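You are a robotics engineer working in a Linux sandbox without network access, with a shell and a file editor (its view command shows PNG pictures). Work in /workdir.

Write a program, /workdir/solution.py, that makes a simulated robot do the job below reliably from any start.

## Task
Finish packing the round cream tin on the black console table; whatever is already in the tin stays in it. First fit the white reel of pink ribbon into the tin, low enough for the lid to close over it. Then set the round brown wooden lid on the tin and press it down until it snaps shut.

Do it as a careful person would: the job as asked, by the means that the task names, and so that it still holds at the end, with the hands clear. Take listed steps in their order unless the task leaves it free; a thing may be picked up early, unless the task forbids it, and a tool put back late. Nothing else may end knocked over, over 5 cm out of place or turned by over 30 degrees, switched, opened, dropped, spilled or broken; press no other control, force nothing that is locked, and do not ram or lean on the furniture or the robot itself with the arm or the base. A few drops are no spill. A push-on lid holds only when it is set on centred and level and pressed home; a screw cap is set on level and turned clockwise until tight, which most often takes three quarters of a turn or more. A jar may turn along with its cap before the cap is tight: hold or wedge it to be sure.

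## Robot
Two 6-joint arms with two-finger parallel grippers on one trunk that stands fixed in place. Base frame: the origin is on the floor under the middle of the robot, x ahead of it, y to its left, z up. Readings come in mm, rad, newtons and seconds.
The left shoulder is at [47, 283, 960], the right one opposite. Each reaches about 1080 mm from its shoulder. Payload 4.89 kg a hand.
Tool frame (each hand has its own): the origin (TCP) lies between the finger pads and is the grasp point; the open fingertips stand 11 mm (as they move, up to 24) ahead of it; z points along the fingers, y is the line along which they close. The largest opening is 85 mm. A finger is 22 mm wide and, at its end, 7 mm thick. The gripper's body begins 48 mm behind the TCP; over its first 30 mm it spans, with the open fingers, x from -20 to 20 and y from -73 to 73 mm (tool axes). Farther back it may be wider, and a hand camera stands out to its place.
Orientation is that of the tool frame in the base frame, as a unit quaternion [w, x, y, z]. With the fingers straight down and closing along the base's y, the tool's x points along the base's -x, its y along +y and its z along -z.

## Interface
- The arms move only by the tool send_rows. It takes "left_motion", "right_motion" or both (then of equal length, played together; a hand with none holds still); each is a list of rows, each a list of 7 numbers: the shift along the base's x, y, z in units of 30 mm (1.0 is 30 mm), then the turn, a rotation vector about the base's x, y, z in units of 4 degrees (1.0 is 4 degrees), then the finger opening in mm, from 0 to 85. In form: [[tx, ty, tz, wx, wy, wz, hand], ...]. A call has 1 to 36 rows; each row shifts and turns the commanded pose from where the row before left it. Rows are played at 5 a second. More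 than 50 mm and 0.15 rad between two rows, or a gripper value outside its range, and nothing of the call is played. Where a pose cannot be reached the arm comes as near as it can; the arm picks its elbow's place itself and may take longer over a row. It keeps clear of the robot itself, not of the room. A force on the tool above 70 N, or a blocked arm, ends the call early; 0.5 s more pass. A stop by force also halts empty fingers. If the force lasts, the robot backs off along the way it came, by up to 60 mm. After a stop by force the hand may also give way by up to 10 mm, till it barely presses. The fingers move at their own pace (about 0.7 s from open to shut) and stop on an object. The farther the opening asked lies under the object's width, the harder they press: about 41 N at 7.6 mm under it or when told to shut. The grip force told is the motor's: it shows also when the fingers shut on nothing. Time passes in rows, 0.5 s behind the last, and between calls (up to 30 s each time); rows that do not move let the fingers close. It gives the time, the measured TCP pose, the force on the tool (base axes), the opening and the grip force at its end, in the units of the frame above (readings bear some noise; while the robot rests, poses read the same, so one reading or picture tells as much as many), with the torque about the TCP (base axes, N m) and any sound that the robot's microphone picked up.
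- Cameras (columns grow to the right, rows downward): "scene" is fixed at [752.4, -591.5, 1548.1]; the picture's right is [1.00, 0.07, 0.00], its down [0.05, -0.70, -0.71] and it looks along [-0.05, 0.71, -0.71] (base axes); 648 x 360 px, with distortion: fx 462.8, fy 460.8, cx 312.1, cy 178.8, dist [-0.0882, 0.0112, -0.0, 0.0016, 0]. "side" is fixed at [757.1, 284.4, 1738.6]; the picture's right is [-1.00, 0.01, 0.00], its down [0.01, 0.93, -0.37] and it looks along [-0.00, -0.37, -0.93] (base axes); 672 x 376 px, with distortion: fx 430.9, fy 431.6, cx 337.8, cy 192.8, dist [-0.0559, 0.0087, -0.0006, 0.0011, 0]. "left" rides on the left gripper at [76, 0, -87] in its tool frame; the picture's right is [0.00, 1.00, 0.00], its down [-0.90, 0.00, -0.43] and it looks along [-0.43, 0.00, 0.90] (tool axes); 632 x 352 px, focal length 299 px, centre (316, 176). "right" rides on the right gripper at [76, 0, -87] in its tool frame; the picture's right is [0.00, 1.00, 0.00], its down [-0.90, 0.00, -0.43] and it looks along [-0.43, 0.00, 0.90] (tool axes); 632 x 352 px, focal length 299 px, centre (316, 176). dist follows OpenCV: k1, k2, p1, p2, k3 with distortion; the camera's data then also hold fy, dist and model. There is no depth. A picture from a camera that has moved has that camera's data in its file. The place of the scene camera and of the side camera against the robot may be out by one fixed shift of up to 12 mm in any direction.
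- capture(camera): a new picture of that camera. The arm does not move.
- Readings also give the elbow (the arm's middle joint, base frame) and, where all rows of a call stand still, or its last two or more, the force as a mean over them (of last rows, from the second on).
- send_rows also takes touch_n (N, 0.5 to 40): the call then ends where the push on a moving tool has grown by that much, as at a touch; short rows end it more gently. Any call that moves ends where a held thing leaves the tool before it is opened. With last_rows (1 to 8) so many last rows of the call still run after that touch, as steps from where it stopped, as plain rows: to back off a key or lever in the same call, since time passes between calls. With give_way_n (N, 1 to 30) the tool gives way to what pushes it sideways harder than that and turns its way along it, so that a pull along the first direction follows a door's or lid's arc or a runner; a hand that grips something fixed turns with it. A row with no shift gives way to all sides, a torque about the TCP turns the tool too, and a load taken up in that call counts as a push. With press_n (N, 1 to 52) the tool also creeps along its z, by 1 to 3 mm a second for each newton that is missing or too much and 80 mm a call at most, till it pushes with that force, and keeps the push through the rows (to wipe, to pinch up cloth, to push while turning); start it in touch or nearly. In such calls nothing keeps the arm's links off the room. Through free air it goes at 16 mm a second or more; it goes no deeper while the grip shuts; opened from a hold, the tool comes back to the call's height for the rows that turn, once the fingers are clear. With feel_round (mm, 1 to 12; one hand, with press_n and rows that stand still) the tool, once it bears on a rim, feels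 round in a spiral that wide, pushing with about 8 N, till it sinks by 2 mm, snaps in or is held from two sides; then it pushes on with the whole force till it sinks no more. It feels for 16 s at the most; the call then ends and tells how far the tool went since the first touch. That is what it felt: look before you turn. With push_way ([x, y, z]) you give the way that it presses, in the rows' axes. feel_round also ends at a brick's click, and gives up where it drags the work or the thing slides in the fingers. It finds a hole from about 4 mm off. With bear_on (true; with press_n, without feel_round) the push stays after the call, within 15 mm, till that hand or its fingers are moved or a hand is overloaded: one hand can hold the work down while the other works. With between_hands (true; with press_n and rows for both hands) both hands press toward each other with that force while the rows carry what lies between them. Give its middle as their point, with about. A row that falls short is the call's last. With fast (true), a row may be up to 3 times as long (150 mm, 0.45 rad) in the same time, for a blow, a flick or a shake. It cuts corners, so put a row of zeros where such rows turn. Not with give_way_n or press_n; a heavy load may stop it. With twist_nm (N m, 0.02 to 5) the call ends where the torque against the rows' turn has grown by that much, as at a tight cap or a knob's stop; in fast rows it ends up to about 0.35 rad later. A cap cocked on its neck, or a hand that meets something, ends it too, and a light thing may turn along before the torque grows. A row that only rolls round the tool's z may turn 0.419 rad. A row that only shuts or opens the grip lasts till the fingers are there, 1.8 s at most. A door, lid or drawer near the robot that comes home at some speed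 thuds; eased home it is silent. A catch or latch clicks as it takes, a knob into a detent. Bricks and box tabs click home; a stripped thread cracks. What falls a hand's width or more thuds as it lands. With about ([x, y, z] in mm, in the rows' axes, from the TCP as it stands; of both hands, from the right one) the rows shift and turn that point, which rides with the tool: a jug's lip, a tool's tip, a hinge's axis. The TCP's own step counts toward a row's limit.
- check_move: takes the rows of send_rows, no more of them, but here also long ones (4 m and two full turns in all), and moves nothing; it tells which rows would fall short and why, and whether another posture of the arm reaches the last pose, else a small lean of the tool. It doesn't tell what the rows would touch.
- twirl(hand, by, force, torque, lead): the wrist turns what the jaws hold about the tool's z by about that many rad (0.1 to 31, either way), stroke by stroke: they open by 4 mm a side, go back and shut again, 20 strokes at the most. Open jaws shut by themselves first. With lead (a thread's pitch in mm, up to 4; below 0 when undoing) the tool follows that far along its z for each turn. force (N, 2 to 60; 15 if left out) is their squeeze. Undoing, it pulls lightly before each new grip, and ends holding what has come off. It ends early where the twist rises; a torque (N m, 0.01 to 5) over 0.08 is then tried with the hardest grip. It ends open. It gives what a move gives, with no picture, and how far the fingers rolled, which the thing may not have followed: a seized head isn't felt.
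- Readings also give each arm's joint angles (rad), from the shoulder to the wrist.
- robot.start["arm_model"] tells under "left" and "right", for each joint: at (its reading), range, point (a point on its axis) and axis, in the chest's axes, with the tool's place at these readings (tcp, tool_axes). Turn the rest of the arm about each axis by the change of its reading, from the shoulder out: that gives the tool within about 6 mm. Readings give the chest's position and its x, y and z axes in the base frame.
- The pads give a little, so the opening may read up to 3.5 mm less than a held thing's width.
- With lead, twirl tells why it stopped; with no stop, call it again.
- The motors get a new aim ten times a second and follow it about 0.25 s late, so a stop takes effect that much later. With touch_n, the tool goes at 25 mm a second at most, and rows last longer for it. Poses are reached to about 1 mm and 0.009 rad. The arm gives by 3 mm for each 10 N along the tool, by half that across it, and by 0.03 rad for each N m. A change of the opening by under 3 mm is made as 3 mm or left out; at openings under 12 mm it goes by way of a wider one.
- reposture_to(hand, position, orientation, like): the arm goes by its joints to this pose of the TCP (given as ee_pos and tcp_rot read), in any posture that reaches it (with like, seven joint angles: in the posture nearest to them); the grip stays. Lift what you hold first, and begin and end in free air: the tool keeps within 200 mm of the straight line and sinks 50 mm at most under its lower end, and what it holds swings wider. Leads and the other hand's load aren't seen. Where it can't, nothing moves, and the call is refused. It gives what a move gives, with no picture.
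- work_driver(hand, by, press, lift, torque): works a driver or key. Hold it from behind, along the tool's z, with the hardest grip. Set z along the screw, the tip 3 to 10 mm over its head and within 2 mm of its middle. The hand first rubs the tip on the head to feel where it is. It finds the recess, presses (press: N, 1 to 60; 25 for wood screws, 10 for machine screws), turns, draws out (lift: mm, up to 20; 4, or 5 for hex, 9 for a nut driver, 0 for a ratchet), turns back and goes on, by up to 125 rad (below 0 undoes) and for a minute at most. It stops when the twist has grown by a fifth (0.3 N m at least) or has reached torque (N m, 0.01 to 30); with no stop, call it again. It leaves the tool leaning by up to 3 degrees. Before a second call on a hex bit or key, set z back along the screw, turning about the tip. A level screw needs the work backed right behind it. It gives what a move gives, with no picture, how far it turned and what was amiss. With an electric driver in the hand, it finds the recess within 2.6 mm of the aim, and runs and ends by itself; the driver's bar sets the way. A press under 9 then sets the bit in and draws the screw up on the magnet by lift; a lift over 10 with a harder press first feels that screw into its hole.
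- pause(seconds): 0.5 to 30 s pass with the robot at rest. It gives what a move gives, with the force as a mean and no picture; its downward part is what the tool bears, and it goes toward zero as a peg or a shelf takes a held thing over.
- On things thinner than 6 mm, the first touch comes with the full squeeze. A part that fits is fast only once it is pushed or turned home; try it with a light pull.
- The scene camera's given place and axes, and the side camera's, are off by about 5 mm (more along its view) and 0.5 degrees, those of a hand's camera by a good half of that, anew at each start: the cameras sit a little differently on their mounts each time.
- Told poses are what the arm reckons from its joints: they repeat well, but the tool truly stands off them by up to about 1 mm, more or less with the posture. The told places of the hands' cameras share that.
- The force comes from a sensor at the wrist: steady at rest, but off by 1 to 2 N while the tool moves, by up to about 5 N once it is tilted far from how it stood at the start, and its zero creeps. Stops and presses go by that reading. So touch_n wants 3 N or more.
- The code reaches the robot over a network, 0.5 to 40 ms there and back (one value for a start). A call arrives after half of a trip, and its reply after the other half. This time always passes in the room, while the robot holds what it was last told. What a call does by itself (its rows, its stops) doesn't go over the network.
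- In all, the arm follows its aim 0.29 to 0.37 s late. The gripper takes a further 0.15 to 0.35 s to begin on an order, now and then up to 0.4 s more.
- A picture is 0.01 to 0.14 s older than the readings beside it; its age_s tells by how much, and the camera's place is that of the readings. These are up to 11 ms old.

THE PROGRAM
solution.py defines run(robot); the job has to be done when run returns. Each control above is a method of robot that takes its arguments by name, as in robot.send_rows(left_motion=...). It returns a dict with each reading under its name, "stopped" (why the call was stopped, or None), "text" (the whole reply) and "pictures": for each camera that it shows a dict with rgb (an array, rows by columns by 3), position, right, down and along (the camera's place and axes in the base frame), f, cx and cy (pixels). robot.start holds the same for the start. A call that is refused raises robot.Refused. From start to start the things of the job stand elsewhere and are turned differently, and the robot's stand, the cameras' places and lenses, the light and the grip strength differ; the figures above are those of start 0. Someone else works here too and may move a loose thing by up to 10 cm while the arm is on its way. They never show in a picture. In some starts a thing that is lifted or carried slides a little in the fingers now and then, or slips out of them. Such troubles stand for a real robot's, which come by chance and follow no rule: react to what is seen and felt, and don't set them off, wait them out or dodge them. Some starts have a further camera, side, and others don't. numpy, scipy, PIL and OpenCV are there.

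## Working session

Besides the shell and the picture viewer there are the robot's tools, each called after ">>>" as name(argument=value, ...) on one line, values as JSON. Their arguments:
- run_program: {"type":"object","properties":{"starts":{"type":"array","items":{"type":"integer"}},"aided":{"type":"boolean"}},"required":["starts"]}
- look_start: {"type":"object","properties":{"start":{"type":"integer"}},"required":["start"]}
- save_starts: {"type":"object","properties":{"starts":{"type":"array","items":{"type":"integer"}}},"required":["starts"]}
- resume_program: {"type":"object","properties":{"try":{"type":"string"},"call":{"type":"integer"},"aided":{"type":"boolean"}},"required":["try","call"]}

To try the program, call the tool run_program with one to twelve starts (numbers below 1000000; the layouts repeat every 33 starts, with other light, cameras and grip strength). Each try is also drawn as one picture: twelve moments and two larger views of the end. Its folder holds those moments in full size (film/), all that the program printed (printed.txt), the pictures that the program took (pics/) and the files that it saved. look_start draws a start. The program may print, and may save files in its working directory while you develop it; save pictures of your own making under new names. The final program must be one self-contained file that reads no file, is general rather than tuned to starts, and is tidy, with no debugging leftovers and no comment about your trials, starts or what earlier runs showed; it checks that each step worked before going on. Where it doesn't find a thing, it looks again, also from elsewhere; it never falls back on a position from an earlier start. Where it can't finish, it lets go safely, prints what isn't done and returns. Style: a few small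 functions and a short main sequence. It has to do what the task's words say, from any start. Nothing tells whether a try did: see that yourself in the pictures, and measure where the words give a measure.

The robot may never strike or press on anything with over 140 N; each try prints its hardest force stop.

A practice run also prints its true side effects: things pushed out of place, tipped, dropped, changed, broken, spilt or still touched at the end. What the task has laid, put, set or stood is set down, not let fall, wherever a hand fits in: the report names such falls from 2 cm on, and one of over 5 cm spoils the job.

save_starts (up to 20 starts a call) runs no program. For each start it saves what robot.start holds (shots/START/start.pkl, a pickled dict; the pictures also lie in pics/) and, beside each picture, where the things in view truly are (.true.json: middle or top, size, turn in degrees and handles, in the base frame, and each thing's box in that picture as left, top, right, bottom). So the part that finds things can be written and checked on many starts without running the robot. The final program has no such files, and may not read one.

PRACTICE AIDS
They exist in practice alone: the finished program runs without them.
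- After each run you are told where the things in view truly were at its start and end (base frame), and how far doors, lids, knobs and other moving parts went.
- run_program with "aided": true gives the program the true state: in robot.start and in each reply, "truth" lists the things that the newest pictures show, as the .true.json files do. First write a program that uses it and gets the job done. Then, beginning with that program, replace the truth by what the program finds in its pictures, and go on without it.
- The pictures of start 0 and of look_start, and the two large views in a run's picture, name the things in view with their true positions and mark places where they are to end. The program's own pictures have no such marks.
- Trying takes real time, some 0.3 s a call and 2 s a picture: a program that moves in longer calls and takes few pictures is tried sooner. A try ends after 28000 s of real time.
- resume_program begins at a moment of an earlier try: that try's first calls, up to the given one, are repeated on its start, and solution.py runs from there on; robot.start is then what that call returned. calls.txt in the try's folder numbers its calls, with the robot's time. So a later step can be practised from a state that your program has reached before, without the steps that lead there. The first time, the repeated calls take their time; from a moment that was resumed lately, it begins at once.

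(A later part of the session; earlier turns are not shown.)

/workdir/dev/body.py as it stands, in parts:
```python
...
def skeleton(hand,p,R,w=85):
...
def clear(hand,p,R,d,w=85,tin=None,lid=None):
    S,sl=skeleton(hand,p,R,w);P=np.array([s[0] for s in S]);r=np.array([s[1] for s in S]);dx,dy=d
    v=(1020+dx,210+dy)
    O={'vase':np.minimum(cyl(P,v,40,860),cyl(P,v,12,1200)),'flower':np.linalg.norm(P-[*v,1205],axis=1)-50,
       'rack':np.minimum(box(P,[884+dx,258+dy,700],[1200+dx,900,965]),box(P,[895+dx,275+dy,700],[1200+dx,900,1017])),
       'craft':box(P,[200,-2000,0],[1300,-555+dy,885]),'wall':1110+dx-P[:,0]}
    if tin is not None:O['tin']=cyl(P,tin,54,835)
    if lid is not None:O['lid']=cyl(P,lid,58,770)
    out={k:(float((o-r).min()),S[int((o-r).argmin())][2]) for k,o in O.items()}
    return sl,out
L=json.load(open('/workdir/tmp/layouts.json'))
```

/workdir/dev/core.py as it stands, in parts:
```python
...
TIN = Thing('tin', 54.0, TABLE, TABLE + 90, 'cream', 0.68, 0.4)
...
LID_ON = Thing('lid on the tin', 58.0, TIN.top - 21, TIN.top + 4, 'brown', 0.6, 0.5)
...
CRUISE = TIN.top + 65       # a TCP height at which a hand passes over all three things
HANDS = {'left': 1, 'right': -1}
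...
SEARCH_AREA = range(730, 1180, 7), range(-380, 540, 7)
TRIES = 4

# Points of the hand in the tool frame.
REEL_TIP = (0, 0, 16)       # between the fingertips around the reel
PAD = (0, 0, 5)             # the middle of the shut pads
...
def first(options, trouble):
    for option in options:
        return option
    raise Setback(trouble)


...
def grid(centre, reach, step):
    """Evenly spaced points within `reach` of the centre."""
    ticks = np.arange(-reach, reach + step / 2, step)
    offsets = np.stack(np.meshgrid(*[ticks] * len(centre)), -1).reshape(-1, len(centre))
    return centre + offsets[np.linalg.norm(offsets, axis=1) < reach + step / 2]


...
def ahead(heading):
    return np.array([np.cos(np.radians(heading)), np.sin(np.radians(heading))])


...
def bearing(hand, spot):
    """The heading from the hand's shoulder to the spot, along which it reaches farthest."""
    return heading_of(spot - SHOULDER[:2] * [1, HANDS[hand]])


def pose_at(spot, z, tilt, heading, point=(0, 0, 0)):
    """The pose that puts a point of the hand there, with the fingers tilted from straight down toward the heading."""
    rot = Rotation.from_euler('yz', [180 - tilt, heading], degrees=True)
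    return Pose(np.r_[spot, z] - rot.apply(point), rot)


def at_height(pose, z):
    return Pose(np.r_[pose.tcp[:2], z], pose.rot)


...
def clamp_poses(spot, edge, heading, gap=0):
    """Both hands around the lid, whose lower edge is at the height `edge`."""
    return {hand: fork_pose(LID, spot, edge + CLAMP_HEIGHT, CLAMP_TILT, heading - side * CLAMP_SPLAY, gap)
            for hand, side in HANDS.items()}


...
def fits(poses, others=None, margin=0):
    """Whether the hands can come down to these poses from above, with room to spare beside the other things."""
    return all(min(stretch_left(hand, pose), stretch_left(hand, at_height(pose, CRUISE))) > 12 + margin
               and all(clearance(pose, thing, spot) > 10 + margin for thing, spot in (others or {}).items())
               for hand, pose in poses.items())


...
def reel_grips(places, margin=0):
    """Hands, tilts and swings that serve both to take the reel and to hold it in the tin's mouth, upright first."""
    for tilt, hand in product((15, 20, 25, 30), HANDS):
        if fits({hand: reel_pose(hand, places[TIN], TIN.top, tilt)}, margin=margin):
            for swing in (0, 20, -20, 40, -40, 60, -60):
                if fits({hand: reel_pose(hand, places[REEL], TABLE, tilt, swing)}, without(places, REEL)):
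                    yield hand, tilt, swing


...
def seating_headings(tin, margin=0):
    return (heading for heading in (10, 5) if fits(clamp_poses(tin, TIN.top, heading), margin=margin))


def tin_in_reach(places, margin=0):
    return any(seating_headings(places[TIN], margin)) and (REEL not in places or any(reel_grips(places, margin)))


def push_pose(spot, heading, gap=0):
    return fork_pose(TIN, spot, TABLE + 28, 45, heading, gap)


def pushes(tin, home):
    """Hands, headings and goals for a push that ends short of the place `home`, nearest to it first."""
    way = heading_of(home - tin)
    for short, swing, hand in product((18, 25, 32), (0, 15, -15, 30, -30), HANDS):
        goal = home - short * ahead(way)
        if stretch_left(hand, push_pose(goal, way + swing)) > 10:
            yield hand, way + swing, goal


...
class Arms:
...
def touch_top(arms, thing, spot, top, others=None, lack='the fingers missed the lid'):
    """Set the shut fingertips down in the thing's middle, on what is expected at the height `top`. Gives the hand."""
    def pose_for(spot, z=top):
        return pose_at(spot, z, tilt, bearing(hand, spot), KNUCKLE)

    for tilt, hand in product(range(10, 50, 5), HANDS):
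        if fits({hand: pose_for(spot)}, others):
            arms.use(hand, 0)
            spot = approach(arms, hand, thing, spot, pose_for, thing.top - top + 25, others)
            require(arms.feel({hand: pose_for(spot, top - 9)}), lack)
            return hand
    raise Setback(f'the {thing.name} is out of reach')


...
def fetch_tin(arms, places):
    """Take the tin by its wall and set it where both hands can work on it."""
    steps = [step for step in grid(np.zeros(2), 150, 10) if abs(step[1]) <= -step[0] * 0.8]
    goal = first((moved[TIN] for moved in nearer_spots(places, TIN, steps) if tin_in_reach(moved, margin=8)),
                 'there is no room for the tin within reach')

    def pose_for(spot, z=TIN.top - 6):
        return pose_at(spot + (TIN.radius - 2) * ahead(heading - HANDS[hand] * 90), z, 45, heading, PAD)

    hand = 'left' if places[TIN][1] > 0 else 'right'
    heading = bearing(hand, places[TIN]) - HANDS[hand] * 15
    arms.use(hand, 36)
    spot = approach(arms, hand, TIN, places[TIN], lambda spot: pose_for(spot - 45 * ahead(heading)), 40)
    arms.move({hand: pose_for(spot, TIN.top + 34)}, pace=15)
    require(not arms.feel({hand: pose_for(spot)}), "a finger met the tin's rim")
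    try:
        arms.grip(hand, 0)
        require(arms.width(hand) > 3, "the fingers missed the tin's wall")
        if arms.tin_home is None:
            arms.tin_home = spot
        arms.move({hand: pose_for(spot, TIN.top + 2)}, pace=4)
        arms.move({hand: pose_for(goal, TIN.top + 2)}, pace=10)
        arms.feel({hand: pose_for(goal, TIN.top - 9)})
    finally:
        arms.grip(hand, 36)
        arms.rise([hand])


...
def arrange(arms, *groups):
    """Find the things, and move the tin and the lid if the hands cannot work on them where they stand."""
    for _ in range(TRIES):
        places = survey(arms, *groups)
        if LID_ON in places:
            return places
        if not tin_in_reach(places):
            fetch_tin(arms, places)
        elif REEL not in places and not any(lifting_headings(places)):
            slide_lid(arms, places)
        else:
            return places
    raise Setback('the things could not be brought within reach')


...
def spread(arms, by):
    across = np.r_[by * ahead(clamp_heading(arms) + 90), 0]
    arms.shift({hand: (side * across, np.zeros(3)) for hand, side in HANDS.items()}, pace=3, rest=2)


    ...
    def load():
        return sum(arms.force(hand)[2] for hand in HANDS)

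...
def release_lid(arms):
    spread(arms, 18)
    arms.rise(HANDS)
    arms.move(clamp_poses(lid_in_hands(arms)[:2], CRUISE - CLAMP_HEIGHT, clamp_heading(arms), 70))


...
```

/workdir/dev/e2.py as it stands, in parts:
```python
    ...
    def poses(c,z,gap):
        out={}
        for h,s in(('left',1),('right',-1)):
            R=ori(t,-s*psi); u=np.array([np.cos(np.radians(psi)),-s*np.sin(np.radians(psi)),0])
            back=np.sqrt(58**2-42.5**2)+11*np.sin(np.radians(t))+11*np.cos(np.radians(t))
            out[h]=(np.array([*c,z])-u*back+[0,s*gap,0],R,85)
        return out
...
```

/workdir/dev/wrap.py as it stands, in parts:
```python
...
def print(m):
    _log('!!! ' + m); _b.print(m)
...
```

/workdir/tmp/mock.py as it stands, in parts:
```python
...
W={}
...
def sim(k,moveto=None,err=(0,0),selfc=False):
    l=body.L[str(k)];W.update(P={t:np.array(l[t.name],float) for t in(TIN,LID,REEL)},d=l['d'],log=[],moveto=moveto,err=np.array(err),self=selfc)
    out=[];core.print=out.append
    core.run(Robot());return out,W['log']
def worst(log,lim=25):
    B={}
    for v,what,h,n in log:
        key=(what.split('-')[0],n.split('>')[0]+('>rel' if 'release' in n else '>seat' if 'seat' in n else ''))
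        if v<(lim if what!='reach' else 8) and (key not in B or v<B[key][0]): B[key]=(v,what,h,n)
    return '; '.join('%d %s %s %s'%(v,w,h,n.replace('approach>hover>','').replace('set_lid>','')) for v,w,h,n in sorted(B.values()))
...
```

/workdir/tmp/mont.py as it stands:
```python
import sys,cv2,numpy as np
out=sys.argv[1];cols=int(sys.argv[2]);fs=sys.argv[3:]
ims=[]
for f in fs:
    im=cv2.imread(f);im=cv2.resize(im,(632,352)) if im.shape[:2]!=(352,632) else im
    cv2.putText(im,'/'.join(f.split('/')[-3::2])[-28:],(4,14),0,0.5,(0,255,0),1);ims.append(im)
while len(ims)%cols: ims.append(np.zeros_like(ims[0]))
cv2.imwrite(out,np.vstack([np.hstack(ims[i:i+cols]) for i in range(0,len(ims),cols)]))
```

```bash
cd /workdir && cat > tmp/cal.py <<'E'
import sys,pickle,json,numpy as np
sys.path.insert(0,'dev')
import body
from scipy.spatial.transform import Rotation as R
s=pickle.load(open('shots/25/start.pkl','rb'));M=s['arm_model']['left']
print(M.keys() if isinstance(M,dict) else type(M))
J=M['joints'] if 'joints' in M else None
for run,c in(('015_start58',95),('015_start58',99),('015_start35',14),('015_start35',15)):
    l=[x for x in map(json.loads,open(f'runs/{run}/poses.jsonl')) if x['call']==c][0]
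    w,x,y,z=l['left_tcp_rot'];rot=R.from_quat([x,y,z,w]);p=np.array(l['left_ee_pos'])
    S,sl=body.skeleton('left',p,rot)
    w1=[a[0].round() for a in S if a[2]=='wrist1'];f=[a[0].round() for a in S if a[2]=='fore']
    print(run,c,'wrist1',w1[0],w1[-1],'fore',f[0],f[-1],'elbow',l['left_elbow'],body.clear('left',p,rot,(0,0))[1]['rack'])
E
python3 tmp/cal.py; grep -h -A12 '"ring binder"' shots/25/pics/*scene.true.json | head -30 | tr -d '\n ' | cut -c1-400; python3 tmp/mont.py tmp/m.png 2 runs/015_start58/film/0[89]* runs/015_start35/film/01* runs/014_start58/film/08*
```

```text
dict_keys(['at', 'range', 'point', 'axis', 'slides', 'tcp', 'tool_axes'])
015_start58 95 wrist1 [806. 103. 964.] [839. 241. 964.] fore [836. 226. 964.] [ 465.  323. 1045.] elbow [462.8, 315.9, 1044.0] (5.800590918482591, 'wrist1')
015_start58 99 wrist1 [ 805.  117. 1029.] [ 836.  256. 1029.] fore [ 832.  241. 1029.] [ 456.  332. 1088.] elbow [454.0, 325.0, 1088.9] (21.59453959514576, 'wrist1')
015_start35 14 wrist1 [808. 138. 976.] [835. 277. 976.] fore [833. 263. 976.] [ 462.  342. 1075.] elbow [459.8, 335.1, 1074.8] (7.8841383823684055, 'wrist1')
015_start35 15 wrist1 [808. 137. 935.] [835. 276. 935.] fore [833. 262. 935.] [ 467.  340. 1053.] elbow [466.0, 334.0, 1052.9] (6.5027265198401665, 'wrist1')
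```

View /workdir/tmp/m.png

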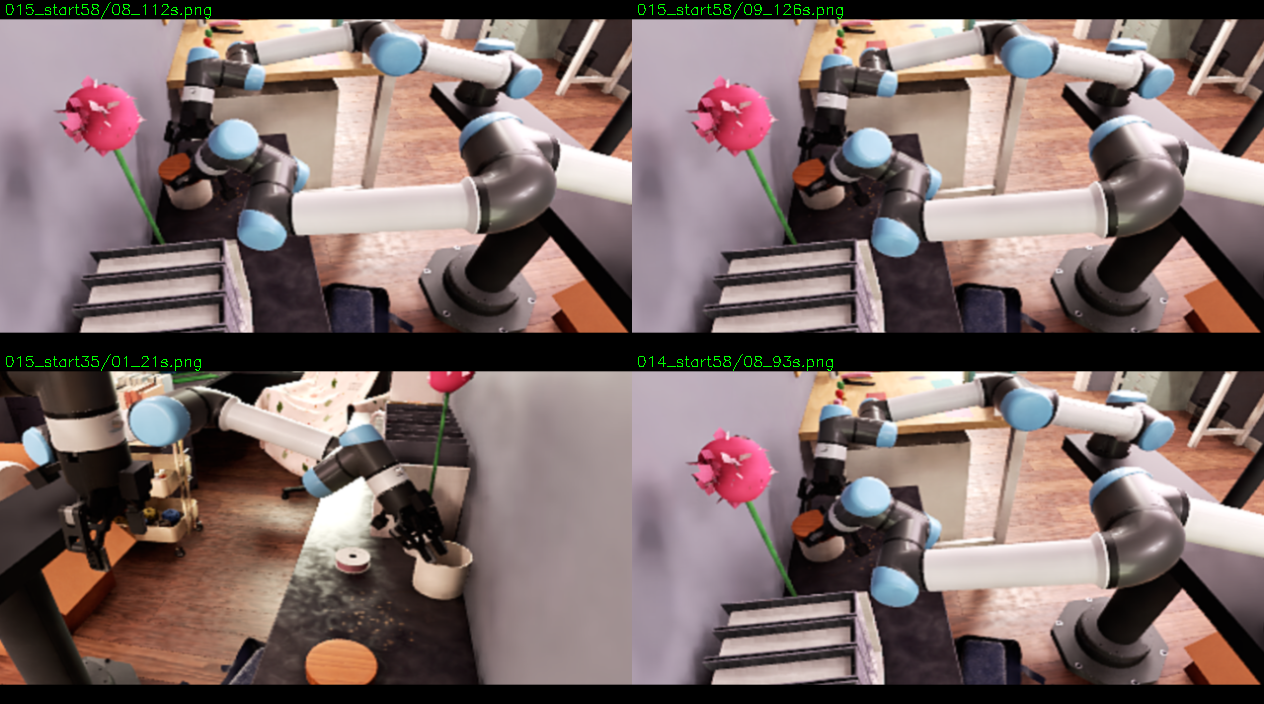

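```bash
cd /workdir && sed -i 's/box(P,\[895+dx,275+dy,700\],\[1200+dx,900,1017\])/box(P,[865+dx,275+dy,700],[1200+dx,900,1035])/' dev/body.py && sed -i 's/def worst(log,lim=25)/def worst(log,lim=30)/' tmp/mock.py && OMP_NUM_THREADS=1 python3 tmp/mock.py | sed 's/[0-9]* craft-wrist1 r set_lid;\?//' | awk 'NF>1' ; cat > tmp/opt.py <<'E'
import sys;sys.path.insert(0,'dev')
import body
from core import *
def ev(poses,d,w=85):
    sl=1e9;cl=(1e9,'')
    for h,p in poses.items():
        for q in (p,at_height(p,p.tcp[2]+40),at_height(p,CRUISE)):
            k,o=body.clear(h,q.tcp,q.rot,d,w); sl=min(sl,k)
            for n,(v,part) in o.items(): cl=min(cl,(v,n[0]))
    return '%3d/%3d%s'%(sl,*cl)
if __name__=='__main__':
  print('pinch: (hand,side,swing,tilt)')
  opts=[('left',-1,-15,45),('left',-1,0,45),('left',-1,15,45),('left',-1,0,55),('right',1,15,45),('right',1,0,45),('right',-1,0,45),('right',-1,15,45),('right',-1,15,55),('right',1,0,55)]
  print(' '*22,'  '.join('%s%+d%+3d %d'%(o[0][0],*o[1:]) for o in opts))
  for k in (2,4,5,7,10,15,16,19,21,25,28,32,9,11,14):
    l=body.L[str(k)];t=np.array(l['tin'],float);o='%2d %-12s %-9s'%(k,t.astype(int),l['d'])
    for hand,side,sw,tilt in opts:
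        hd=bearing(hand,t)+sw;o+=' '+ev({hand:pose_at(t+52*ahead(hd+side*90),829,tilt,hd,PAD)},l['d'],36)+' '
    print(o)
  print('seat by heading 5 10 15 20 25')
  for k in range(33):
    l=body.L[str(k)];t=np.array(l['tin'],float)
    print('%2d %-12s %-10s'%(k,t.astype(int),l['d']),'  '.join(ev(clamp_poses(t,LID_ON.foot,g,12),l['d']) for g in(5,10,15,20,25)))
E
python3 tmp/opt.py
```

```text
 2 -12 rack-wrist1 l fetch_tin; 3 rack-wrist3 l release_lid>spread; 6 rack-wrist1 l press_lid>touch_top>feel; 6 rack-wrist1 l return_tin>survey>rise; 6 rack-wrist1 l survey>rise; 6 rack-wrist1 l touch_top>feel; 8 vase-finger l release_lid>spread; 8 rack-wrist1 l put_reel>feel; 18 vase-finger l seat_lid>lower_lid>carry_lid; 20 rack-wrist3 l seat_lid>lower_lid>carry_lid 
 5  25 craft-wrist1 r seat_lid>hover>carry_lid 
 8 25 rack-finger l put_reel>travel; 27 rack-finger l release_lid 
 9 19 rack-wrist3 l release_lid>spread; 25 rack-wrist1 l survey>rise; 25 rack-wrist1 l touch_top>feel;  27 rack-wrist1 l put_reel>feel; 28 rack-wrist1 l press_lid>touch_top>feel 
11 25 rack-wrist3 l release_lid>spread;  29 rack-wrist1 l put_reel>feel; 29 vase-finger l release_lid>spread 
14  25 craft-wrist1 r seat_lid>hover>carry_lid 
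17 8 rack-box l put_reel>travel;  
20 12 rack-box l put_reel>travel;  
22 25 rack-finger l put_reel>travel;  
25 7 rack-wrist1 l release_lid>spread; 8 rack-wrist1 l seat_lid>hover>carry_lid 
30 26 rack-wrist1 l seat_lid>hover>carry_lid; 29 rack-wrist1 l release_lid>spread 
pinch: (hand,side,swing,tilt)
                       l-1-15 45  l-1 +0 45  l-1+15 45  l-1 +0 55  r+1+15 45  r+1 +0 45  r-1 +0 45  r-1+15 45  r-1+15 55  r+1 +0 55
 2 [1054   69]  [0, 0]     27/-12r   16/  7r   -6/ 36r   28/ 12r  -26/ 36v  -38/ 24v  -37/ 13w  -56/ -2w  -44/ -2w  -25/ 24v 
 4 [1018  166]  [0, 100]   91/ 43r   79/ 57r   56/ 79r   92/ 65r  -41/ 58v  -53/ 40v  -52/ 43w  -72/ 27w  -60/ 28w  -40/ 41v 
 5 [1064  126]  [100, 100]  35/ 99r   24/116r    1/136w   36/125r  -61/118v  -73/100v  -72/100w  -92/ 85w  -80/ 85w  -60/100v 
 7 [1015  -30]  [50, 0]    26/ 80r   14/113r   -8/140w   26/116r   50/153w   38/140v   39/107w   20/ 90w   32/ 90w   51/141v 
10 [1013  -75]  [50, 0]     7/101r   -3/137r  -26/143w    8/139r   69/154w   57/147w   57/112w   38/ 94w   50/ 95w   69/147w 
15 [1013   38]  [50, 0]    55/ 72r   43/ 86r   21/108r   56/ 95r   24/106v   12/ 88v   13/105w   -5/ 89w    6/ 89w   25/ 88v 
16 [1070 -113]  [50, 50]  -61/100w  -72/ 94w  -94/ 86w  -59/ 94w   26/ 96w   14/ 89w   15/ 58w   -4/ 41w    7/ 41w   27/ 89w 
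19 [1007   30]  [50, 0]    58/ 77r   46/ 93r   23/116r   58/102r   33/116v   21/ 97v   22/111w    2/ 95w   15/ 95w   34/ 98v 
21 [1014   -2]  [50, 50]   38/102r   27/136r    4/140w   39/140r   40/155w   28/148w   29/106w    9/ 90w   22/ 90w   41/148w 
25 [1020  -76]  [0, 0]      1/ 67r  -10/ 94w  -32/ 86w    1/ 94w   62/ 97w   50/ 90w   51/ 55w   31/ 38w   44/ 38w   63/ 90w 
28 [1079  177]  [50, 100]  34/ 34r   22/ 47r    0/ 68r   35/ 56r  -100/ 42v  -111/ 25v  -111/ 33w  -130/ 18w  -118/ 18w  -99/ 25v 
32 [1020   73]  [0, 100]   61/ 68r   49/ 90w   27/ 82w   62/ 90w    2/100w   -9/ 94w   -8/ 46w  -28/ 30w  -15/ 30w    3/ 94w 
 9 [965  85]    [0, 50]   118/ 79r  106/ 94r   83/115r  118/103r   45/112v   34/ 93v   34/ 99w   15/ 83w   27/ 83w   46/ 93v 
11 [978  71]    [0, 50]   100/ 68r   88/ 89r   65/115r  101/ 96r   41/113v   29/ 96v   29/ 87w   10/ 71w   22/ 71w   41/ 96v 
14 [971  95]    [100, 100] 116/184r  103/198r   80/214r  116/208r   35/207v   23/189v   24/186c    4/141c   17/143c   36/189v 
seat by heading 5 10 15 20 25
 0 [969 -11]    [100, 50]   67/129c   52/128c   36/128c   19/130c    0/134c
 1 [961   9]    [0, 50]     69/ 53r   55/ 63r   39/ 73r   22/ 82r    4/ 79w
 2 [1054   69]  [0, 0]     -38/-29r  -51/-18r  -66/-12v  -83/-12v  -100/-13w
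 3 [847  47]    [0, 0]     165/ 84r  152/ 91r  137/ 98r  121/106r  104/115r
 4 [1018  166]  [0, 100]   -40/-26r  -52/-15r  -66/ -8v  -81/ -1v  -97/  6v
 5 [1064  126]  [100, 100] -67/ 18r  -80/ 37r  -94/ 54v  -110/ 63v  -126/ 72v
 6 [956 -13]    [50, 50]    80/103r   65/114r   49/124r   32/129c   14/133c
 7 [1015  -30]  [50, 0]     26/ 42r   11/ 53r   -4/ 63r  -21/ 71r  -40/ 75w
 8 [970  53]    [50, 0]     46/ 31r   33/ 50r   18/ 68r    2/ 74r  -15/ 79r
 9 [965  85]    [0, 50]     40/ 10r   27/ 28r   13/ 48r   -2/ 57v  -19/ 65v
10 [1013  -75]  [50, 0]     20/ 35r   22/ 48r    5/ 61r  -12/ 73r  -32/ 77w
11 [978  71]    [0, 50]     33/ 19r   19/ 35r    5/ 47v  -10/ 56v  -27/ 62w
12 [965  50]    [50, 100]   52/108r   39/118r   24/129r    7/131c   -9/ 96c
13 [923  53]    [50, 50]    91/ 98r   78/118r   63/127r   47/133r   29/140r
14 [971  95]    [100, 100]  31/104r   18/124r    3/135r  -11/108c  -28/108c
15 [1013   38]  [50, 0]     10/  8r   -3/ 27r  -18/ 47r  -35/ 56v  -52/ 65v
16 [1070 -113]  [50, 50]   -46/ 43r  -38/ 50w  -46/ 39w  -65/ 30w  -84/ 20w
17 [856  68]    [0, 100]   148/133r  136/141c  121/140c  106/141c   89/144c
18 [860  65]    [0, 50]    146/102r  133/114r  119/120r  103/127r   86/135r
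19 [1007   30]  [50, 0]     18/ 18r    4/ 37r  -10/ 57r  -27/ 66v  -45/ 75v
20 [951 109]    [50, 50]    44/ 44r   31/ 61r   17/ 66r    2/ 71r  -14/ 77r
21 [1014   -2]  [50, 50]    20/ 49r    6/ 60r   -9/ 70r  -26/ 81r  -44/ 76w
22 [948  50]    [50, 50]    68/ 80r   55/100r   40/120r   24/129r    6/135r
23 [982  79]    [50, 100]   26/ 75r   13/ 93r   -1/108v  -16/102c  -34/103c
24 [991 -64]    [50, 0]     45/ 58r   42/ 69r   25/ 81r    7/ 92r  -11/ 99w
25 [1020  -76]  [0, 0]      13/-19r   15/ -4r   -1/ 10r  -19/ 25r  -38/ 20w
26 [880 -17]    [50, 50]   155/124c  140/123c  124/124c  107/126c   89/130c
27 [936  40]    [50, 0]     83/ 67r   70/ 83r   55/ 87r   38/ 93r   21/101r
28 [1079  177]  [50, 100]  -101/-37r  -113/-26r  -127/-13r  -142/-12v  -158/ -8v
29 [960 104]    [0, 100]    37/ 40r   25/ 58r   11/ 71v   -4/ 80v  -21/ 80w
30 [977 -57]    [0, 0]      61/ 23r   54/ 34r   38/ 45r   20/ 56r    1/ 63w
31 [928 -83]    [0, 0]      96/ 65r  105/ 78r   90/ 90r   72/102r   53/112w
32 [1020   73]  [0, 100]    -7/  8r  -20/ 19r  -35/ 29r  -51/ 30w  -68/ 20w
```

```bash
cd /workdir && python3 - <<'E'
p='dev/core.py'; s=open(p).read()
def rep(a,b,n=1):
    global s
    assert s.count(a)==n,(a,s.count(a))
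    s=s.replace(a,b)
rep("TRIES = 4\n","TRIES = 4\nimport os;K1,K2,K3,K4=map(int,os.environ.get('K','0,8,15,10').split(','))\n")
rep("product((15, 20, 25, 30), HANDS)","product(range(K3,35,5), HANDS)")
rep("product(range(10, 50, 5), HANDS)","product(range(K4, 50, 5), HANDS)")
rep("if not tin_in_reach(places):","if not tin_in_reach(places, K1):")
rep("tin_in_reach(moved, margin=8)","tin_in_reach(moved, margin=K2)")
rep('''    def pose_for(spot, z=TIN.top - 6):
        return pose_at(spot + (TIN.radius - 2) * ahead(heading - HANDS[hand] * 90), z, 45, heading, PAD)

    hand = 'left' if places[TIN][1] > 0 else 'right'
    heading = bearing(hand, places[TIN]) - HANDS[hand] * 15
''','''    def pose_for(spot, z=TIN.top - 6):
        return pinch_pose(hand, spot, z, heading)

    hand, heading = first(tin_grips(places[TIN]), 'the tin is out of reach')
''')
rep('''def push_pose(''','''def pinch_pose(hand, spot, z, heading):
    return pose_at(spot + (TIN.radius - 2) * ahead(heading - HANDS[hand] * 90), z, 50, heading, PAD)


def tin_grips(tin):
    """Headings for the nearer hand to take the tin's wall, those with the wrist farthest from the table's end first."""
    hand = 'left' if tin[1] > 0 else 'right'
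    for swing in range(10, -20, -5):
        heading = bearing(hand, tin) + HANDS[hand] * swing
        if fits({hand: pinch_pose(hand, tin, TIN.top, heading)}):
            yield hand, heading


def push_pose(''')
rep("for heading in (10, 5) if","for heading in (15, 10, 5) if")
open(p,'w').write(s)
E
cat > tmp/mock2.py <<'E'
import sys;sys.path[:0]=['tmp','dev']
from mock import *
def job(k):
    logs=[];outs=[];f=0
    for err in((-4,0),(2,2)):
        out,log=sim(k,err=err);logs+=[x for x in log if not x[1].startswith('craft')];outs+=out;f+=any('fetch' in x[3] for x in log)+10*any('return_tin>feel' in x[3] for x in log)
    return k,f,worst(logs,26),outs
if __name__=='__main__':
    from multiprocessing import Pool
    R=Pool(2).map(job,range(33))
    print('fetch',[(k,f) for k,f,_,_ in R if f])
    for k,f,w,o in R:
        if w or o: print('  ',k,w,o[:2] or '')
E
for K in 0,30,20,20 12,35,25,25 ; do echo K=$K; K=$K OMP_NUM_THREADS=1 python3 tmp/mock2.py; done
```

```text
K=0,30,20,20
fetch [(2, 22), (4, 22), (5, 22), (7, 22), (15, 22), (16, 22), (19, 11), (21, 22), (25, 11), (28, 11), (32, 22)]
   2 2 rack-wrist1 l survey>rise; 2 rack-wrist1 l touch_top>feel; 5 rack-wrist1 l put_reel>feel; 7 rack-wrist1 l press_lid>touch_top>feel; 12 rack-wrist1 l return_tin>survey>rise; 19 rack-wrist1 l fetch_tin; 24 rack-wrist3 l release_lid>spread 
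   8 23 rack-box l put_reel>travel 
   9 16 rack-wrist3 l release_lid>spread; 22 rack-wrist1 l survey>rise; 22 rack-wrist1 l touch_top>feel; 25 rack-wrist1 l put_reel>feel 
   11 22 rack-wrist3 l release_lid>spread 
   17 17 rack-box l put_reel>travel 
   19 11 rack-wrist3 l release_lid>spread; 25 rack-wrist3 l seat_lid>lower_lid>carry_lid 
   20 21 rack-box l put_reel>travel 
   22 24 rack-finger l put_reel>travel 
   25 -6 rack-wrist1 l release_lid>spread; -2 rack-wrist1 l seat_lid>hover>carry_lid 
   28  ['Trouble while fitting the reel into the tin: there is no room for the tin within reach.', 'Trouble while fitting the reel into the tin: there is no room for the tin within reach.']
K=12,35,25,25
fetch [(2, 22), (4, 22), (5, 22), (7, 22), (10, 12), (11, 1), (14, 1), (15, 22), (16, 22), (19, 22), (21, 22), (23, 2), (25, 22), (32, 22)]
   2 19 rack-wrist1 l survey>rise; 19 rack-wrist1 l touch_top>feel; 19 rack-wrist1 l press_lid>touch_top>feel; 19 rack-wrist1 l fetch_tin; 21 rack-wrist1 l return_tin>survey>rise; 21 rack-wrist1 l put_reel>feel 
   8 24 rack-finger l put_reel>travel 
   9 16 rack-wrist3 l release_lid>spread 
   22 25 rack-finger l put_reel>travel 
   28  ['Trouble while fitting the reel into the tin: there is no room for the tin within reach.', 'Trouble while fitting the reel into the tin: there is no room for the tin within reach.']
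```

```bash
cd /workdir && python3 - <<'E'
p='dev/core.py'; s=open(p).read()
def rep(a,b,n=1):
    global s
    assert s.count(a)==n,(a,s.count(a))
    s=s.replace(a,b)
rep("import os;K1,K2,K3,K4=map(int,os.environ.get('K','0,8,15,10').split(','))\n","")
rep("range(K3,35,5)","(25, 30)")
rep("range(K4, 50, 5)","range(25, 50, 5)")
rep("(places, K1)","(places, margin=12)")
rep("margin=K2","margin=35")
rep("grid(np.zeros(2), 150, 10)","grid(np.zeros(2), 200, 10)")
rep("spread(arms, 18)","spread(arms, 15)")
rep("(18, 25, 32)","(15, 20, 25)")
rep("< 38:","< 33:")
open(p,'w').write(s)
E
OMP_NUM_THREADS=1 python3 tmp/mock2.py; python3 - <<'E'
import json,numpy as np
L=json.load(open('/workdir/tmp/layouts.json'));o=[]
for k in range(33):
    l=L[str(k)];r=np.array(l['reel']);d=np.array(l['d']);q=r-d
    o.append([k,*q,np.linalg.norm(r-l['tin'])-92.5,np.linalg.norm(r-l['lid'])-96.5,np.linalg.norm(np.maximum([884-q[0],258-q[1]],0))-38.5,q[0]-750-38.5])
o=np.array(o);print('min gaps tin,lid,rack,edge',np.sort(o[:,3:],0)[:4].round(),'xy range',o[:,1:3].min(0),o[:,1:3].max(0))
E
grep -h -o "eel\[[0-9]*, [-0-9]*, 758\]" /dev/null; for r in runs/01[2-5]*; do f=$r/log.txt; [ -f $f ] || f=$r/printed.txt; echo $r $(grep -o "eel\[[0-9]*, [-0-9]*, 758\]" $f | uniq | awk -F'[][, ]+' '{if(NR==1||($2-x)^2+($3-y)^2>100)printf "(%d,%d) ",$2,$3;x=$2;y=$3}'); done | awk 'NF>2'
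```

```text
fetch [(2, 22), (4, 22), (5, 22), (7, 22), (10, 22), (11, 1), (14, 1), (15, 22), (16, 22), (19, 22), (21, 22), (23, 12), (25, 22), (28, 22), (32, 22)]
   2 19 rack-wrist1 l survey>rise; 19 rack-wrist1 l touch_top>feel; 19 rack-wrist1 l press_lid>touch_top>feel; 19 rack-wrist1 l fetch_tin; 21 rack-wrist1 l return_tin>survey>rise; 21 rack-wrist1 l put_reel>feel 
   8 24 rack-finger l put_reel>travel 
   9 18 rack-wrist3 l release_lid>spread 
   22 25 rack-finger l put_reel>travel 
min gaps tin,lid,rack,edge [[ 49.  99.  18. -14.]
 [ 65. 110.  22. -12.]
 [ 68. 137.  23. -10.]
 [ 91. 204.  34.  -6.]] xy range [775. -38.] [866. 317.]
runs/012_start2 (866,115) (804,45)
runs/012_start28 (827,240) (911,282)
runs/013_start38 (932,277) (912,205)
runs/013_start43 (860,-37) (863,-104)
runs/013_start61 (827,240) (887,236)
runs/014_start38 (932,277) (897,316)
runs/014_start49 (832,12) (893,85)
runs/014_start63 (809,165) (829,217)
runs/015_start58 (806,220) (813,25)
```

```bash
cd /workdir && cat > tmp/mock3.py <<'E'
import sys;sys.path[:0]=['tmp','dev']
from mock import *
core.close_lid=lambda a:None
core.return_tin=lambda a:None
def job(i):
    rng=np.random.default_rng(i);k=i%33;l=body.L[str(k)];d=np.array(l['d'])
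    while 1:
        r=np.array(l['reel'])+rng.uniform(50,100)*ahead(rng.uniform(0,360));q=r-d
        g=[np.linalg.norm(r-l['tin'])-92.5,np.linalg.norm(r-l['lid'])-96.5,np.linalg.norm(np.maximum([884-q[0],258-q[1]],0))-38.5,np.linalg.norm(q-[1020,210])-78]
        if min(g)>15 and q[0]>775: break
    out,log=sim(k,moveto=r)
    if 'fetch' in str(log[:2000:7]) or 1:
        gt=np.linalg.norm(r-W['P'][TIN])-92.5
    return k,q.round(),round(min(g[2:])),round(gt),worst([x for x in log if 'put_reel' in x[3]],8),out
if __name__=='__main__':
    from multiprocessing import Pool
    R=[r for r in Pool(2).map(job,range(330)) if r[3]>15];n=0
    for r in R:
        bad=any('Not done' in o for o in r[5])
        if r[4] or bad: n+=1;print(*r[:5],r[5][-2][-45:] if bad else '')
    print(n,len(R))
E
OMP_NUM_THREADS=1 python3 tmp/mock3.py
```

```text
5 [926. 201.] 17 128 -21 rack-finger l put_reel>travel 
30 [887. 161.] 58 144 7 reach r put_reel>travel 
5 [890. 194.] 25 111 -3 rack-finger l put_reel>travel 
13 [918. 201.] 18 111 -23 rack-finger l put_reel>travel 
14 [896. 200.] 19 120 -11 rack-finger l put_reel>travel 
14 [883. 189.] 30 106 3 rack-finger l put_reel>travel 
3 [897. 180.] 40 50 -3 rack-finger l put_reel>travel 
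9 [850. 212.] 19 118 7 rack-finger l put_reel>travel 
18 [868. 206.] 16 99 -1 rack-finger l put_reel>travel 
17 [887. 204.] 15 146 -9 rack-finger l put_reel>travel 
21 [878. 185.] 35 167 6 rack-finger l put_reel>travel 
29 [877. 196.] 24 117 1 rack-finger l put_reel>travel 
19 [903. 172.] 45 51 3 rack-finger l put_reel>travel 
30 [822. 246.] 25 248 6 reach r put_reel>travel 
14 305
```

```bash
cd /workdir && cat dev/core.py dev/wrap.py > solution.py && python3 -m pyflakes dev/core.py 2>&1 | head
```

```text
python3.13: No module named pyflakes
```

>>> run_program(starts=[68,91,94,75,77,74,83,86,89,82,95,72], aided=true)

```text
start 68: the program ran to its end; ended at 196 s after 136 calls; force stops 0; side effects: none; picture: runs/016_start68/film.png
truly, at the start (base frame, mm): ribbon reel middle [866.0, 115.0, 758.0], turned -20.0 degrees; round tin middle [1054.0, 69.0, 790.0], turned -114.0 degrees
truly, at the end (base frame, mm): ribbon reel middle [1040.0, 64.0, 788.0], turned -23.0 degrees; round tin middle [1041.0, 65.0, 790.0], turned -116.0 degrees; kraft gift tag middle [705.0, -660.0, 881.0], turned -86.0 degrees; ring binder middle [990.0, 315.0, 887.0], turned -90.0 degrees; ring binder middle [990.0, 362.0, 887.0], turned -90.0 degrees; paper flower vase middle [1020.0, 210.0, 996.0], turned 0.0 degrees; ring binder middle [990.0, 410.0, 887.0], turned -90.0 degrees; ring binder middle [990.0, 457.0, 887.0], turned -90.0 degrees
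truly, parts that move: near console drawer slides from 0 (shut) to 240 (open) mm: 0 at the start, 0 to 0 on the way, 0 at the end

start 91: the program ran to its end; ended at 192 s after 137 calls; force stops 0; side effects: none; picture: runs/016_start91/film.png
truly, at the start (base frame, mm): ribbon reel middle [806.0, 220.0, 758.0], turned 41.0 degrees; round tin middle [1020.0, -76.0, 790.0], turned 68.0 degrees; ring binder middle [990.0, 315.0, 887.0], turned -90.0 degrees; paper flower vase middle [1020.0, 210.0, 996.0], turned 0.0 degrees; ring binder middle [990.0, 362.0, 887.0], turned -90.0 degrees; ring binder middle [990.0, 410.0, 887.0], turned -90.0 degrees; ring binder middle [990.0, 457.0, 887.0], turned -90.0 degrees; round tin lid middle [880.0, -220.0, 757.0], turned 0.0 degrees; ring binder middle [990.0, 505.0, 887.0], turned -90.0 degrees
truly, at the end (base frame, mm): ribbon reel middle [1001.0, -74.0, 788.0], turned 22.0 degrees; round tin middle [1001.0, -74.0, 790.0], turned 68.0 degrees; card blank middle [555.0, -660.0, 880.0], turned -93.0 degrees; kraft gift tag middle [705.0, -660.0, 881.0], turned -86.0 degrees; ring binder middle [990.0, 315.0, 887.0], turned -90.0 degrees; ring binder middle [990.0, 362.0, 887.0], turned -90.0 degrees; paper flower vase middle [1020.0, 210.0, 996.0], turned 0.0 degrees; ring binder middle [990.0, 410.0, 887.0], turned -90.0 degrees
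truly, parts that move: near console drawer slides from 0 (shut) to 240 (open) mm: 0 at the start, 0 to 0 on the way, 0 at the end

start 94: the program ran to its end; ended at 198 s after 137 calls; force stops 0; side effects: none; picture: runs/016_start94/film.png
truly, at the start (base frame, mm): ribbon reel middle [827.0, 240.0, 758.0], turned -5.0 degrees; round tin middle [1079.0, 177.0, 790.0], turned 29.0 degrees
truly, at the end (base frame, mm): ribbon reel middle [1065.0, 169.0, 788.0], turned -9.0 degrees; round tin middle [1066.0, 170.0, 790.0], turned 29.0 degrees; card blank middle [605.0, -560.0, 880.0], turned -93.0 degrees; kraft gift tag middle [755.0, -560.0, 881.0], turned -86.0 degrees; ink pad middle [895.0, -570.0, 887.0], turned -90.0 degrees
truly, parts that move: near console drawer slides from 0 (shut) to 240 (open) mm: 0 at the start, 0 to 0 on the way, 0 at the end

start 75: the program ran to its end; ended at 135 s after 101 calls; force stops 0; side effects: none; picture: runs/016_start75/film.png
truly, at the start (base frame, mm): ribbon reel middle [802.0, 345.0, 758.0], turned -94.0 degrees; round tin middle [965.0, 85.0, 790.0], turned -173.0 degrees; round tin lid middle [880.0, -170.0, 757.0], turned 0.0 degrees
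truly, at the end (base frame, mm): ribbon reel middle [965.0, 85.0, 788.0], turned -109.0 degrees; round tin middle [964.0, 85.0, 790.0], turned -173.0 degrees; card blank middle [555.0, -610.0, 880.0], turned -93.0 degrees; kraft gift tag middle [705.0, -610.0, 881.0], turned -86.0 degrees; paper flower vase middle [1020.0, 260.0, 996.0], turned 0.0 degrees; ring binder middle [990.0, 365.0, 887.0], turned -90.0 degrees; ink pad middle [845.0, -620.0, 887.0], turned -90.0 degrees; ring binder middle [990.0, 412.0, 887.0], turned -90.0 degrees; embossing folder middle [368.0, -665.0, 940.0], turned to -0.0 degrees (shut 0.0, open 105.0)
truly, parts that move: near console drawer slides from 0 (shut) to 240 (open) mm: 0 at the start, 0 to 0 on the way, 0 at the end; embossing folder turns from 0 (shut) to 105 (open) degrees: -0 at the start, -0 to -0 on the way, -0 at the end

start 77: the program ran to its end; ended at 132 s after 96 calls; force stops 0; side effects: none; picture: runs/016_start77/film.png
truly, at the start (base frame, mm): ribbon reel middle [782.0, 359.0, 758.0], turned 88.0 degrees; round tin middle [978.0, 71.0, 790.0], turned 64.0 degrees
truly, at the end (base frame, mm): ribbon reel middle [979.0, 71.0, 788.0], turned 73.0 degrees; round tin middle [978.0, 72.0, 790.0], turned 64.0 degrees; card blank middle [555.0, -610.0, 880.0], turned -93.0 degrees; kraft gift tag middle [705.0, -610.0, 881.0], turned -86.0 degrees; paper flower vase middle [1020.0, 260.0, 996.0], turned 0.0 degrees; ring binder middle [990.0, 365.0, 887.0], turned -90.0 degrees; ink pad middle [845.0, -620.0, 887.0], turned -90.0 degrees; ring binder middle [990.0, 412.0, 887.0], turned -90.0 degrees; embossing folder middle [368.0, -665.0, 940.0], turned to -0.0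 degrees (shut 0.0, open 105.0)
truly, parts that move: near console drawer slides from 0 (shut) to 240 (open) mm: 0 at the start, 0 to 0 on the way, 0 at the end; embossing folder turns from 0 (shut) to 105 (open) degrees: -0 at the start, -0 to -0 on the way, -0 at the end

start 74: the program ran to its end; ended at 133 s after 96 calls; force stops 0; side effects: none; picture: runs/016_start74/film.png
truly, at the start (base frame, mm): ribbon reel middle [873.0, 257.0, 758.0], turned 174.0 degrees; round tin middle [970.0, 53.0, 790.0], turned 32.0 degrees
truly, at the end (base frame, mm): ribbon reel middle [970.0, 53.0, 788.0], turned 166.0 degrees; round tin middle [969.0, 53.0, 790.0], turned 32.0 degrees; card blank middle [605.0, -660.0, 880.0], turned -93.0 degrees; kraft gift tag middle [755.0, -660.0, 881.0], turned -86.0 degrees
truly, parts that move: near console drawer slides from 0 (shut) to 240 (open) mm: 0 at the start, 0 to 0 on the way, 0 at the end

start 83: the program ran to its end; ended at 154 s after 117 calls; force stops 0; side effects: none; picture: runs/016_start83/film.png
truly, at the start (base frame, mm): ribbon reel middle [827.0, 384.0, 758.0], turned -95.0 degrees; round tin middle [856.0, 68.0, 790.0], turned 71.0 degrees; ring binder middle [990.0, 415.0, 887.0], turned -90.0 degrees; paper flower vase middle [1020.0, 310.0, 996.0], turned 0.0 degrees; ring binder middle [990.0, 462.0, 887.0], turned -90.0 degrees; ring binder middle [990.0, 510.0, 887.0], turned -90.0 degrees; kraft gift tag middle [705.0, -560.0, 881.0], turned -86.0 degrees; round tin lid middle [880.0, -120.0, 757.0], turned 0.0 degrees; ring binder middle [990.0, 557.0, 887.0], turned -90.0 degrees; card blank middle [555.0, -560.0, 880.0],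 turned -93.0 degrees; ring binder middle [990.0, 605.0, 887.0], turned -90.0 degrees; ink pad middle [845.0, -570.0, 887.0], turned -90.0 degrees; ring binder middle [990.0, 652.0, 887.0], turned -90.0 degrees
truly, at the end (base frame, mm): ribbon reel middle [854.0, 68.0, 788.0], turned -135.0 degrees; round tin middle [856.0, 66.0, 790.0], turned 71.0 degrees; card blank middle [555.0, -560.0, 880.0], turned -93.0 degrees; kraft gift tag middle [705.0, -560.0, 881.0], turned -86.0 degrees; ink pad middle [845.0, -570.0, 887.0], turned -90.0 degrees; embossing folder middle [368.0, -615.0, 940.0], turned to -0.0 degrees (shut 0.0, open 105.0); round tin lid middle [855.0, 67.0, 827.0], turned -10.0 degrees; embosser bed middle [370.0, -620.0, 930.0], slid to -1.0 (shut -1.0, open 237.0); paper flower vase middle [1020.0, 310.0, 996.0], turned 0.0 degrees; ring binder middle [990.0, 415.0, 887.0], turned -90.0 degrees; kraft gift tag middle [705.0, -700.0, 881.0], turned -90.0 degrees; ribbon reel middle [855.0, 68.0, 762.0], turned 72.0 degrees
truly, parts that move: near console drawer slides from 0 (shut) to 240 (open) mm: 0 at the start, 0 to 0 on the way, 0 at the end; embossing folder turns from 0 (shut) to 105 (open) degrees: -0 at the start, -0 to -0 on the way, -0 at the end; embosser bed slides from -1 (shut) to 237 (open) mm: -1 at the start, -1 to -1 on the way, -1 at the end
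Trouble while fitting the reel into the tin: a move was stopped (stopped in row 4 (left hand): the held thing left the tool; the commanded pose is now the measured one).

start 86: the program ran to its end; ended at 136 s after 97 calls; force stops 0; side effects: none; picture: runs/016_start86/film.png
truly, at the start (base frame, mm): ribbon reel middle [873.0, 367.0, 758.0], turned -14.0 degrees; round tin middle [951.0, 109.0, 790.0], turned 136.0 degrees
truly, at the end (base frame, mm): ribbon reel middle [951.0, 110.0, 788.0], turned -33.0 degrees; round tin middle [951.0, 110.0, 790.0], turned 136.0 degrees; card blank middle [605.0, -610.0, 880.0], turned -93.0 degrees; kraft gift tag middle [755.0, -610.0, 881.0], turned -86.0 degrees; embossing folder middle [418.0, -665.0, 940.0], turned to -0.0 degrees (shut 0.0, open 105.0); embosser bed middle [420.0, -670.0, 930.0], slid to -1.0 (shut -1.0, open 237.0)
truly, parts that move: near console drawer slides from 0 (shut) to 240 (open) mm: 0 at the start, 0 to 0 on the way, 0 at the end; embossing folder turns from 0 (shut) to 105 (open) degrees: -0 at the start, -0 to -0 on the way, -0 at the end; embosser bed slides from -1 (shut) to 237 (open) mm: -1 at the start, -1 to -1 on the way, -1 at the end

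start 89: the program ran to its end; ended at 195 s after 140 calls; force stops 0; side effects: none; picture: runs/016_start89/film.png
truly, at the start (base frame, mm): ribbon reel middle [841.0, 333.0, 758.0], turned -25.0 degrees; round tin middle [982.0, 79.0, 790.0], turned -65.0 degrees
truly, at the end (base frame, mm): ribbon reel middle [968.0, 77.0, 788.0], turned -46.0 degrees; round tin middle [967.0, 77.0, 790.0], turned -71.0 degrees; card blank middle [605.0, -560.0, 880.0], turned -93.0 degrees; kraft gift tag middle [755.0, -560.0, 881.0], turned -86.0 degrees; ink pad middle [895.0, -570.0, 887.0], turned -90.0 degrees
truly, parts that move: near console drawer slides from 0 (shut) to 240 (open) mm: 0 at the start, 0 to 0 on the way, 0 at the end

start 82: the program ran to its end; ended at 193 s after 136 calls; force stops 0; side effects: none; picture: runs/016_start82/film.png
truly, at the start (base frame, mm): ribbon reel middle [832.0, 12.0, 758.0], turned -51.0 degrees; round tin middle [1070.0, -113.0, 790.0], turned -179.0 degrees; card blank middle [605.0, -610.0, 880.0], turned -93.0 degrees; kraft gift tag middle [755.0, -610.0, 881.0], turned -86.0 degrees; embossing folder middle [418.0, -665.0, 940.0], turned to -0.0 degrees (shut 0.0, open 105.0); embosser bed middle [420.0, -670.0, 930.0], slid to -1.0 (shut -1.0, open 237.0); ink pad middle [895.0, -620.0, 887.0], turned -90.0 degrees; card blank middle [605.0, -765.0, 880.0], turned -90.0 degrees; kraft gift tag middle [755.0, -750.0, 881.0], turned -90.0 degrees
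truly, at the end (base frame, mm): ribbon reel middle [1061.0, -103.0, 788.0], turned -53.0 degrees; round tin middle [1060.0, -103.0, 790.0], turned -175.0 degrees; card blank middle [605.0, -610.0, 880.0], turned -93.0 degrees; kraft gift tag middle [755.0, -610.0, 881.0], turned -86.0 degrees; embossing folder middle [418.0, -665.0, 940.0], turned to -0.0 degrees (shut 0.0, open 105.0); embosser bed middle [420.0, -670.0, 930.0], slid to -1.0 (shut -1.0, open 237.0)
truly, parts that move: embossing folder turns from 0 (shut) to 105 (open) degrees: -0 at the start, -0 to -0 on the way, -0 at the end; embosser bed slides from -1 (shut) to 237 (open) mm: -1 at the start, -1 to -1 on the way, -1 at the end; near console drawer slides from 0 (shut) to 240 (open) mm: 0 at the start, 0 to 0 on the way, 0 at the end

start 95: the program ran to its end; ended at 130 s after 96 calls; force stops 0; side effects: none; picture: runs/016_start95/film.png
truly, at the start (base frame, mm): ribbon reel middle [808.0, 263.0, 758.0], turned -122.0 degrees; round tin middle [960.0, 104.0, 790.0], turned -30.0 degrees
truly, at the end (base frame, mm): ribbon reel middle [960.0, 105.0, 788.0], turned -133.0 degrees; round tin middle [959.0, 104.0, 790.0], turned -30.0 degrees; card blank middle [555.0, -560.0, 880.0], turned -93.0 degrees; kraft gift tag middle [705.0, -560.0, 881.0], turned -86.0 degrees; ink pad middle [845.0, -570.0, 887.0], turned -90.0 degrees; embossing folder middle [368.0, -615.0, 940.0], turned to -0.0 degrees (shut 0.0, open 105.0); embosser bed middle [370.0, -620.0, 930.0], slid to -1.0 (shut -1.0, open 237.0); paper flower vase middle [1020.0, 310.0, 996.0], turned 0.0 degrees; ring binder middle [990.0, 415.0, 887.0], turned -90.0 degrees; kraft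 gift tag middle [705.0, -700.0, 881.0], turned -90.0 degrees
truly, parts that move: near console drawer slides from 0 (shut) to 240 (open) mm: 0 at the start, 0 to 0 on the way, 0 at the end; embossing folder turns from 0 (shut) to 105 (open) degrees: -0 at the start, -0 to -0 on the way, -0 at the end; embosser bed slides from -1 (shut) to 237 (open) mm: -1 at the start, -1 to -1 on the way, -1 at the end

start 72: the program ran to its end; ended at 164 s after 117 calls; force stops 0; side effects: none; picture: runs/016_start72/film.png
truly, at the start (base frame, mm): ribbon reel middle [835.0, 328.0, 758.0], turned -24.0 degrees; round tin middle [956.0, -13.0, 790.0], turned 105.0 degrees
truly, at the end (base frame, mm): ribbon reel middle [954.0, -13.0, 788.0], turned -49.0 degrees; round tin middle [956.0, -13.0, 790.0], turned 105.0 degrees; card blank middle [605.0, -610.0, 880.0], turned -93.0 degrees; kraft gift tag middle [755.0, -610.0, 881.0], turned -86.0 degrees; embossing folder middle [418.0, -665.0, 940.0], turned to -0.0 degrees (shut 0.0, open 105.0); embosser bed middle [420.0, -670.0, 930.0], slid to -1.0 (shut -1.0, open 237.0)
truly, parts that move: near console drawer slides from 0 (shut) to 240 (open) mm: 0 at the start, 0 to 0 on the way, 0 at the end; embossing folder turns from 0 (shut) to 105 (open) degrees: -0 at the start, -0 to -0 on the way, -0 at the end; embosser bed slides from -1 (shut) to 237 (open) mm: -1 at the start, -1 to -1 on the way, -1 at the end
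Trouble while fitting the reel into the tin: a move was stopped (stopped in row 4 (left hand): the held thing left the tool; the commanded pose is now the measured one).
```

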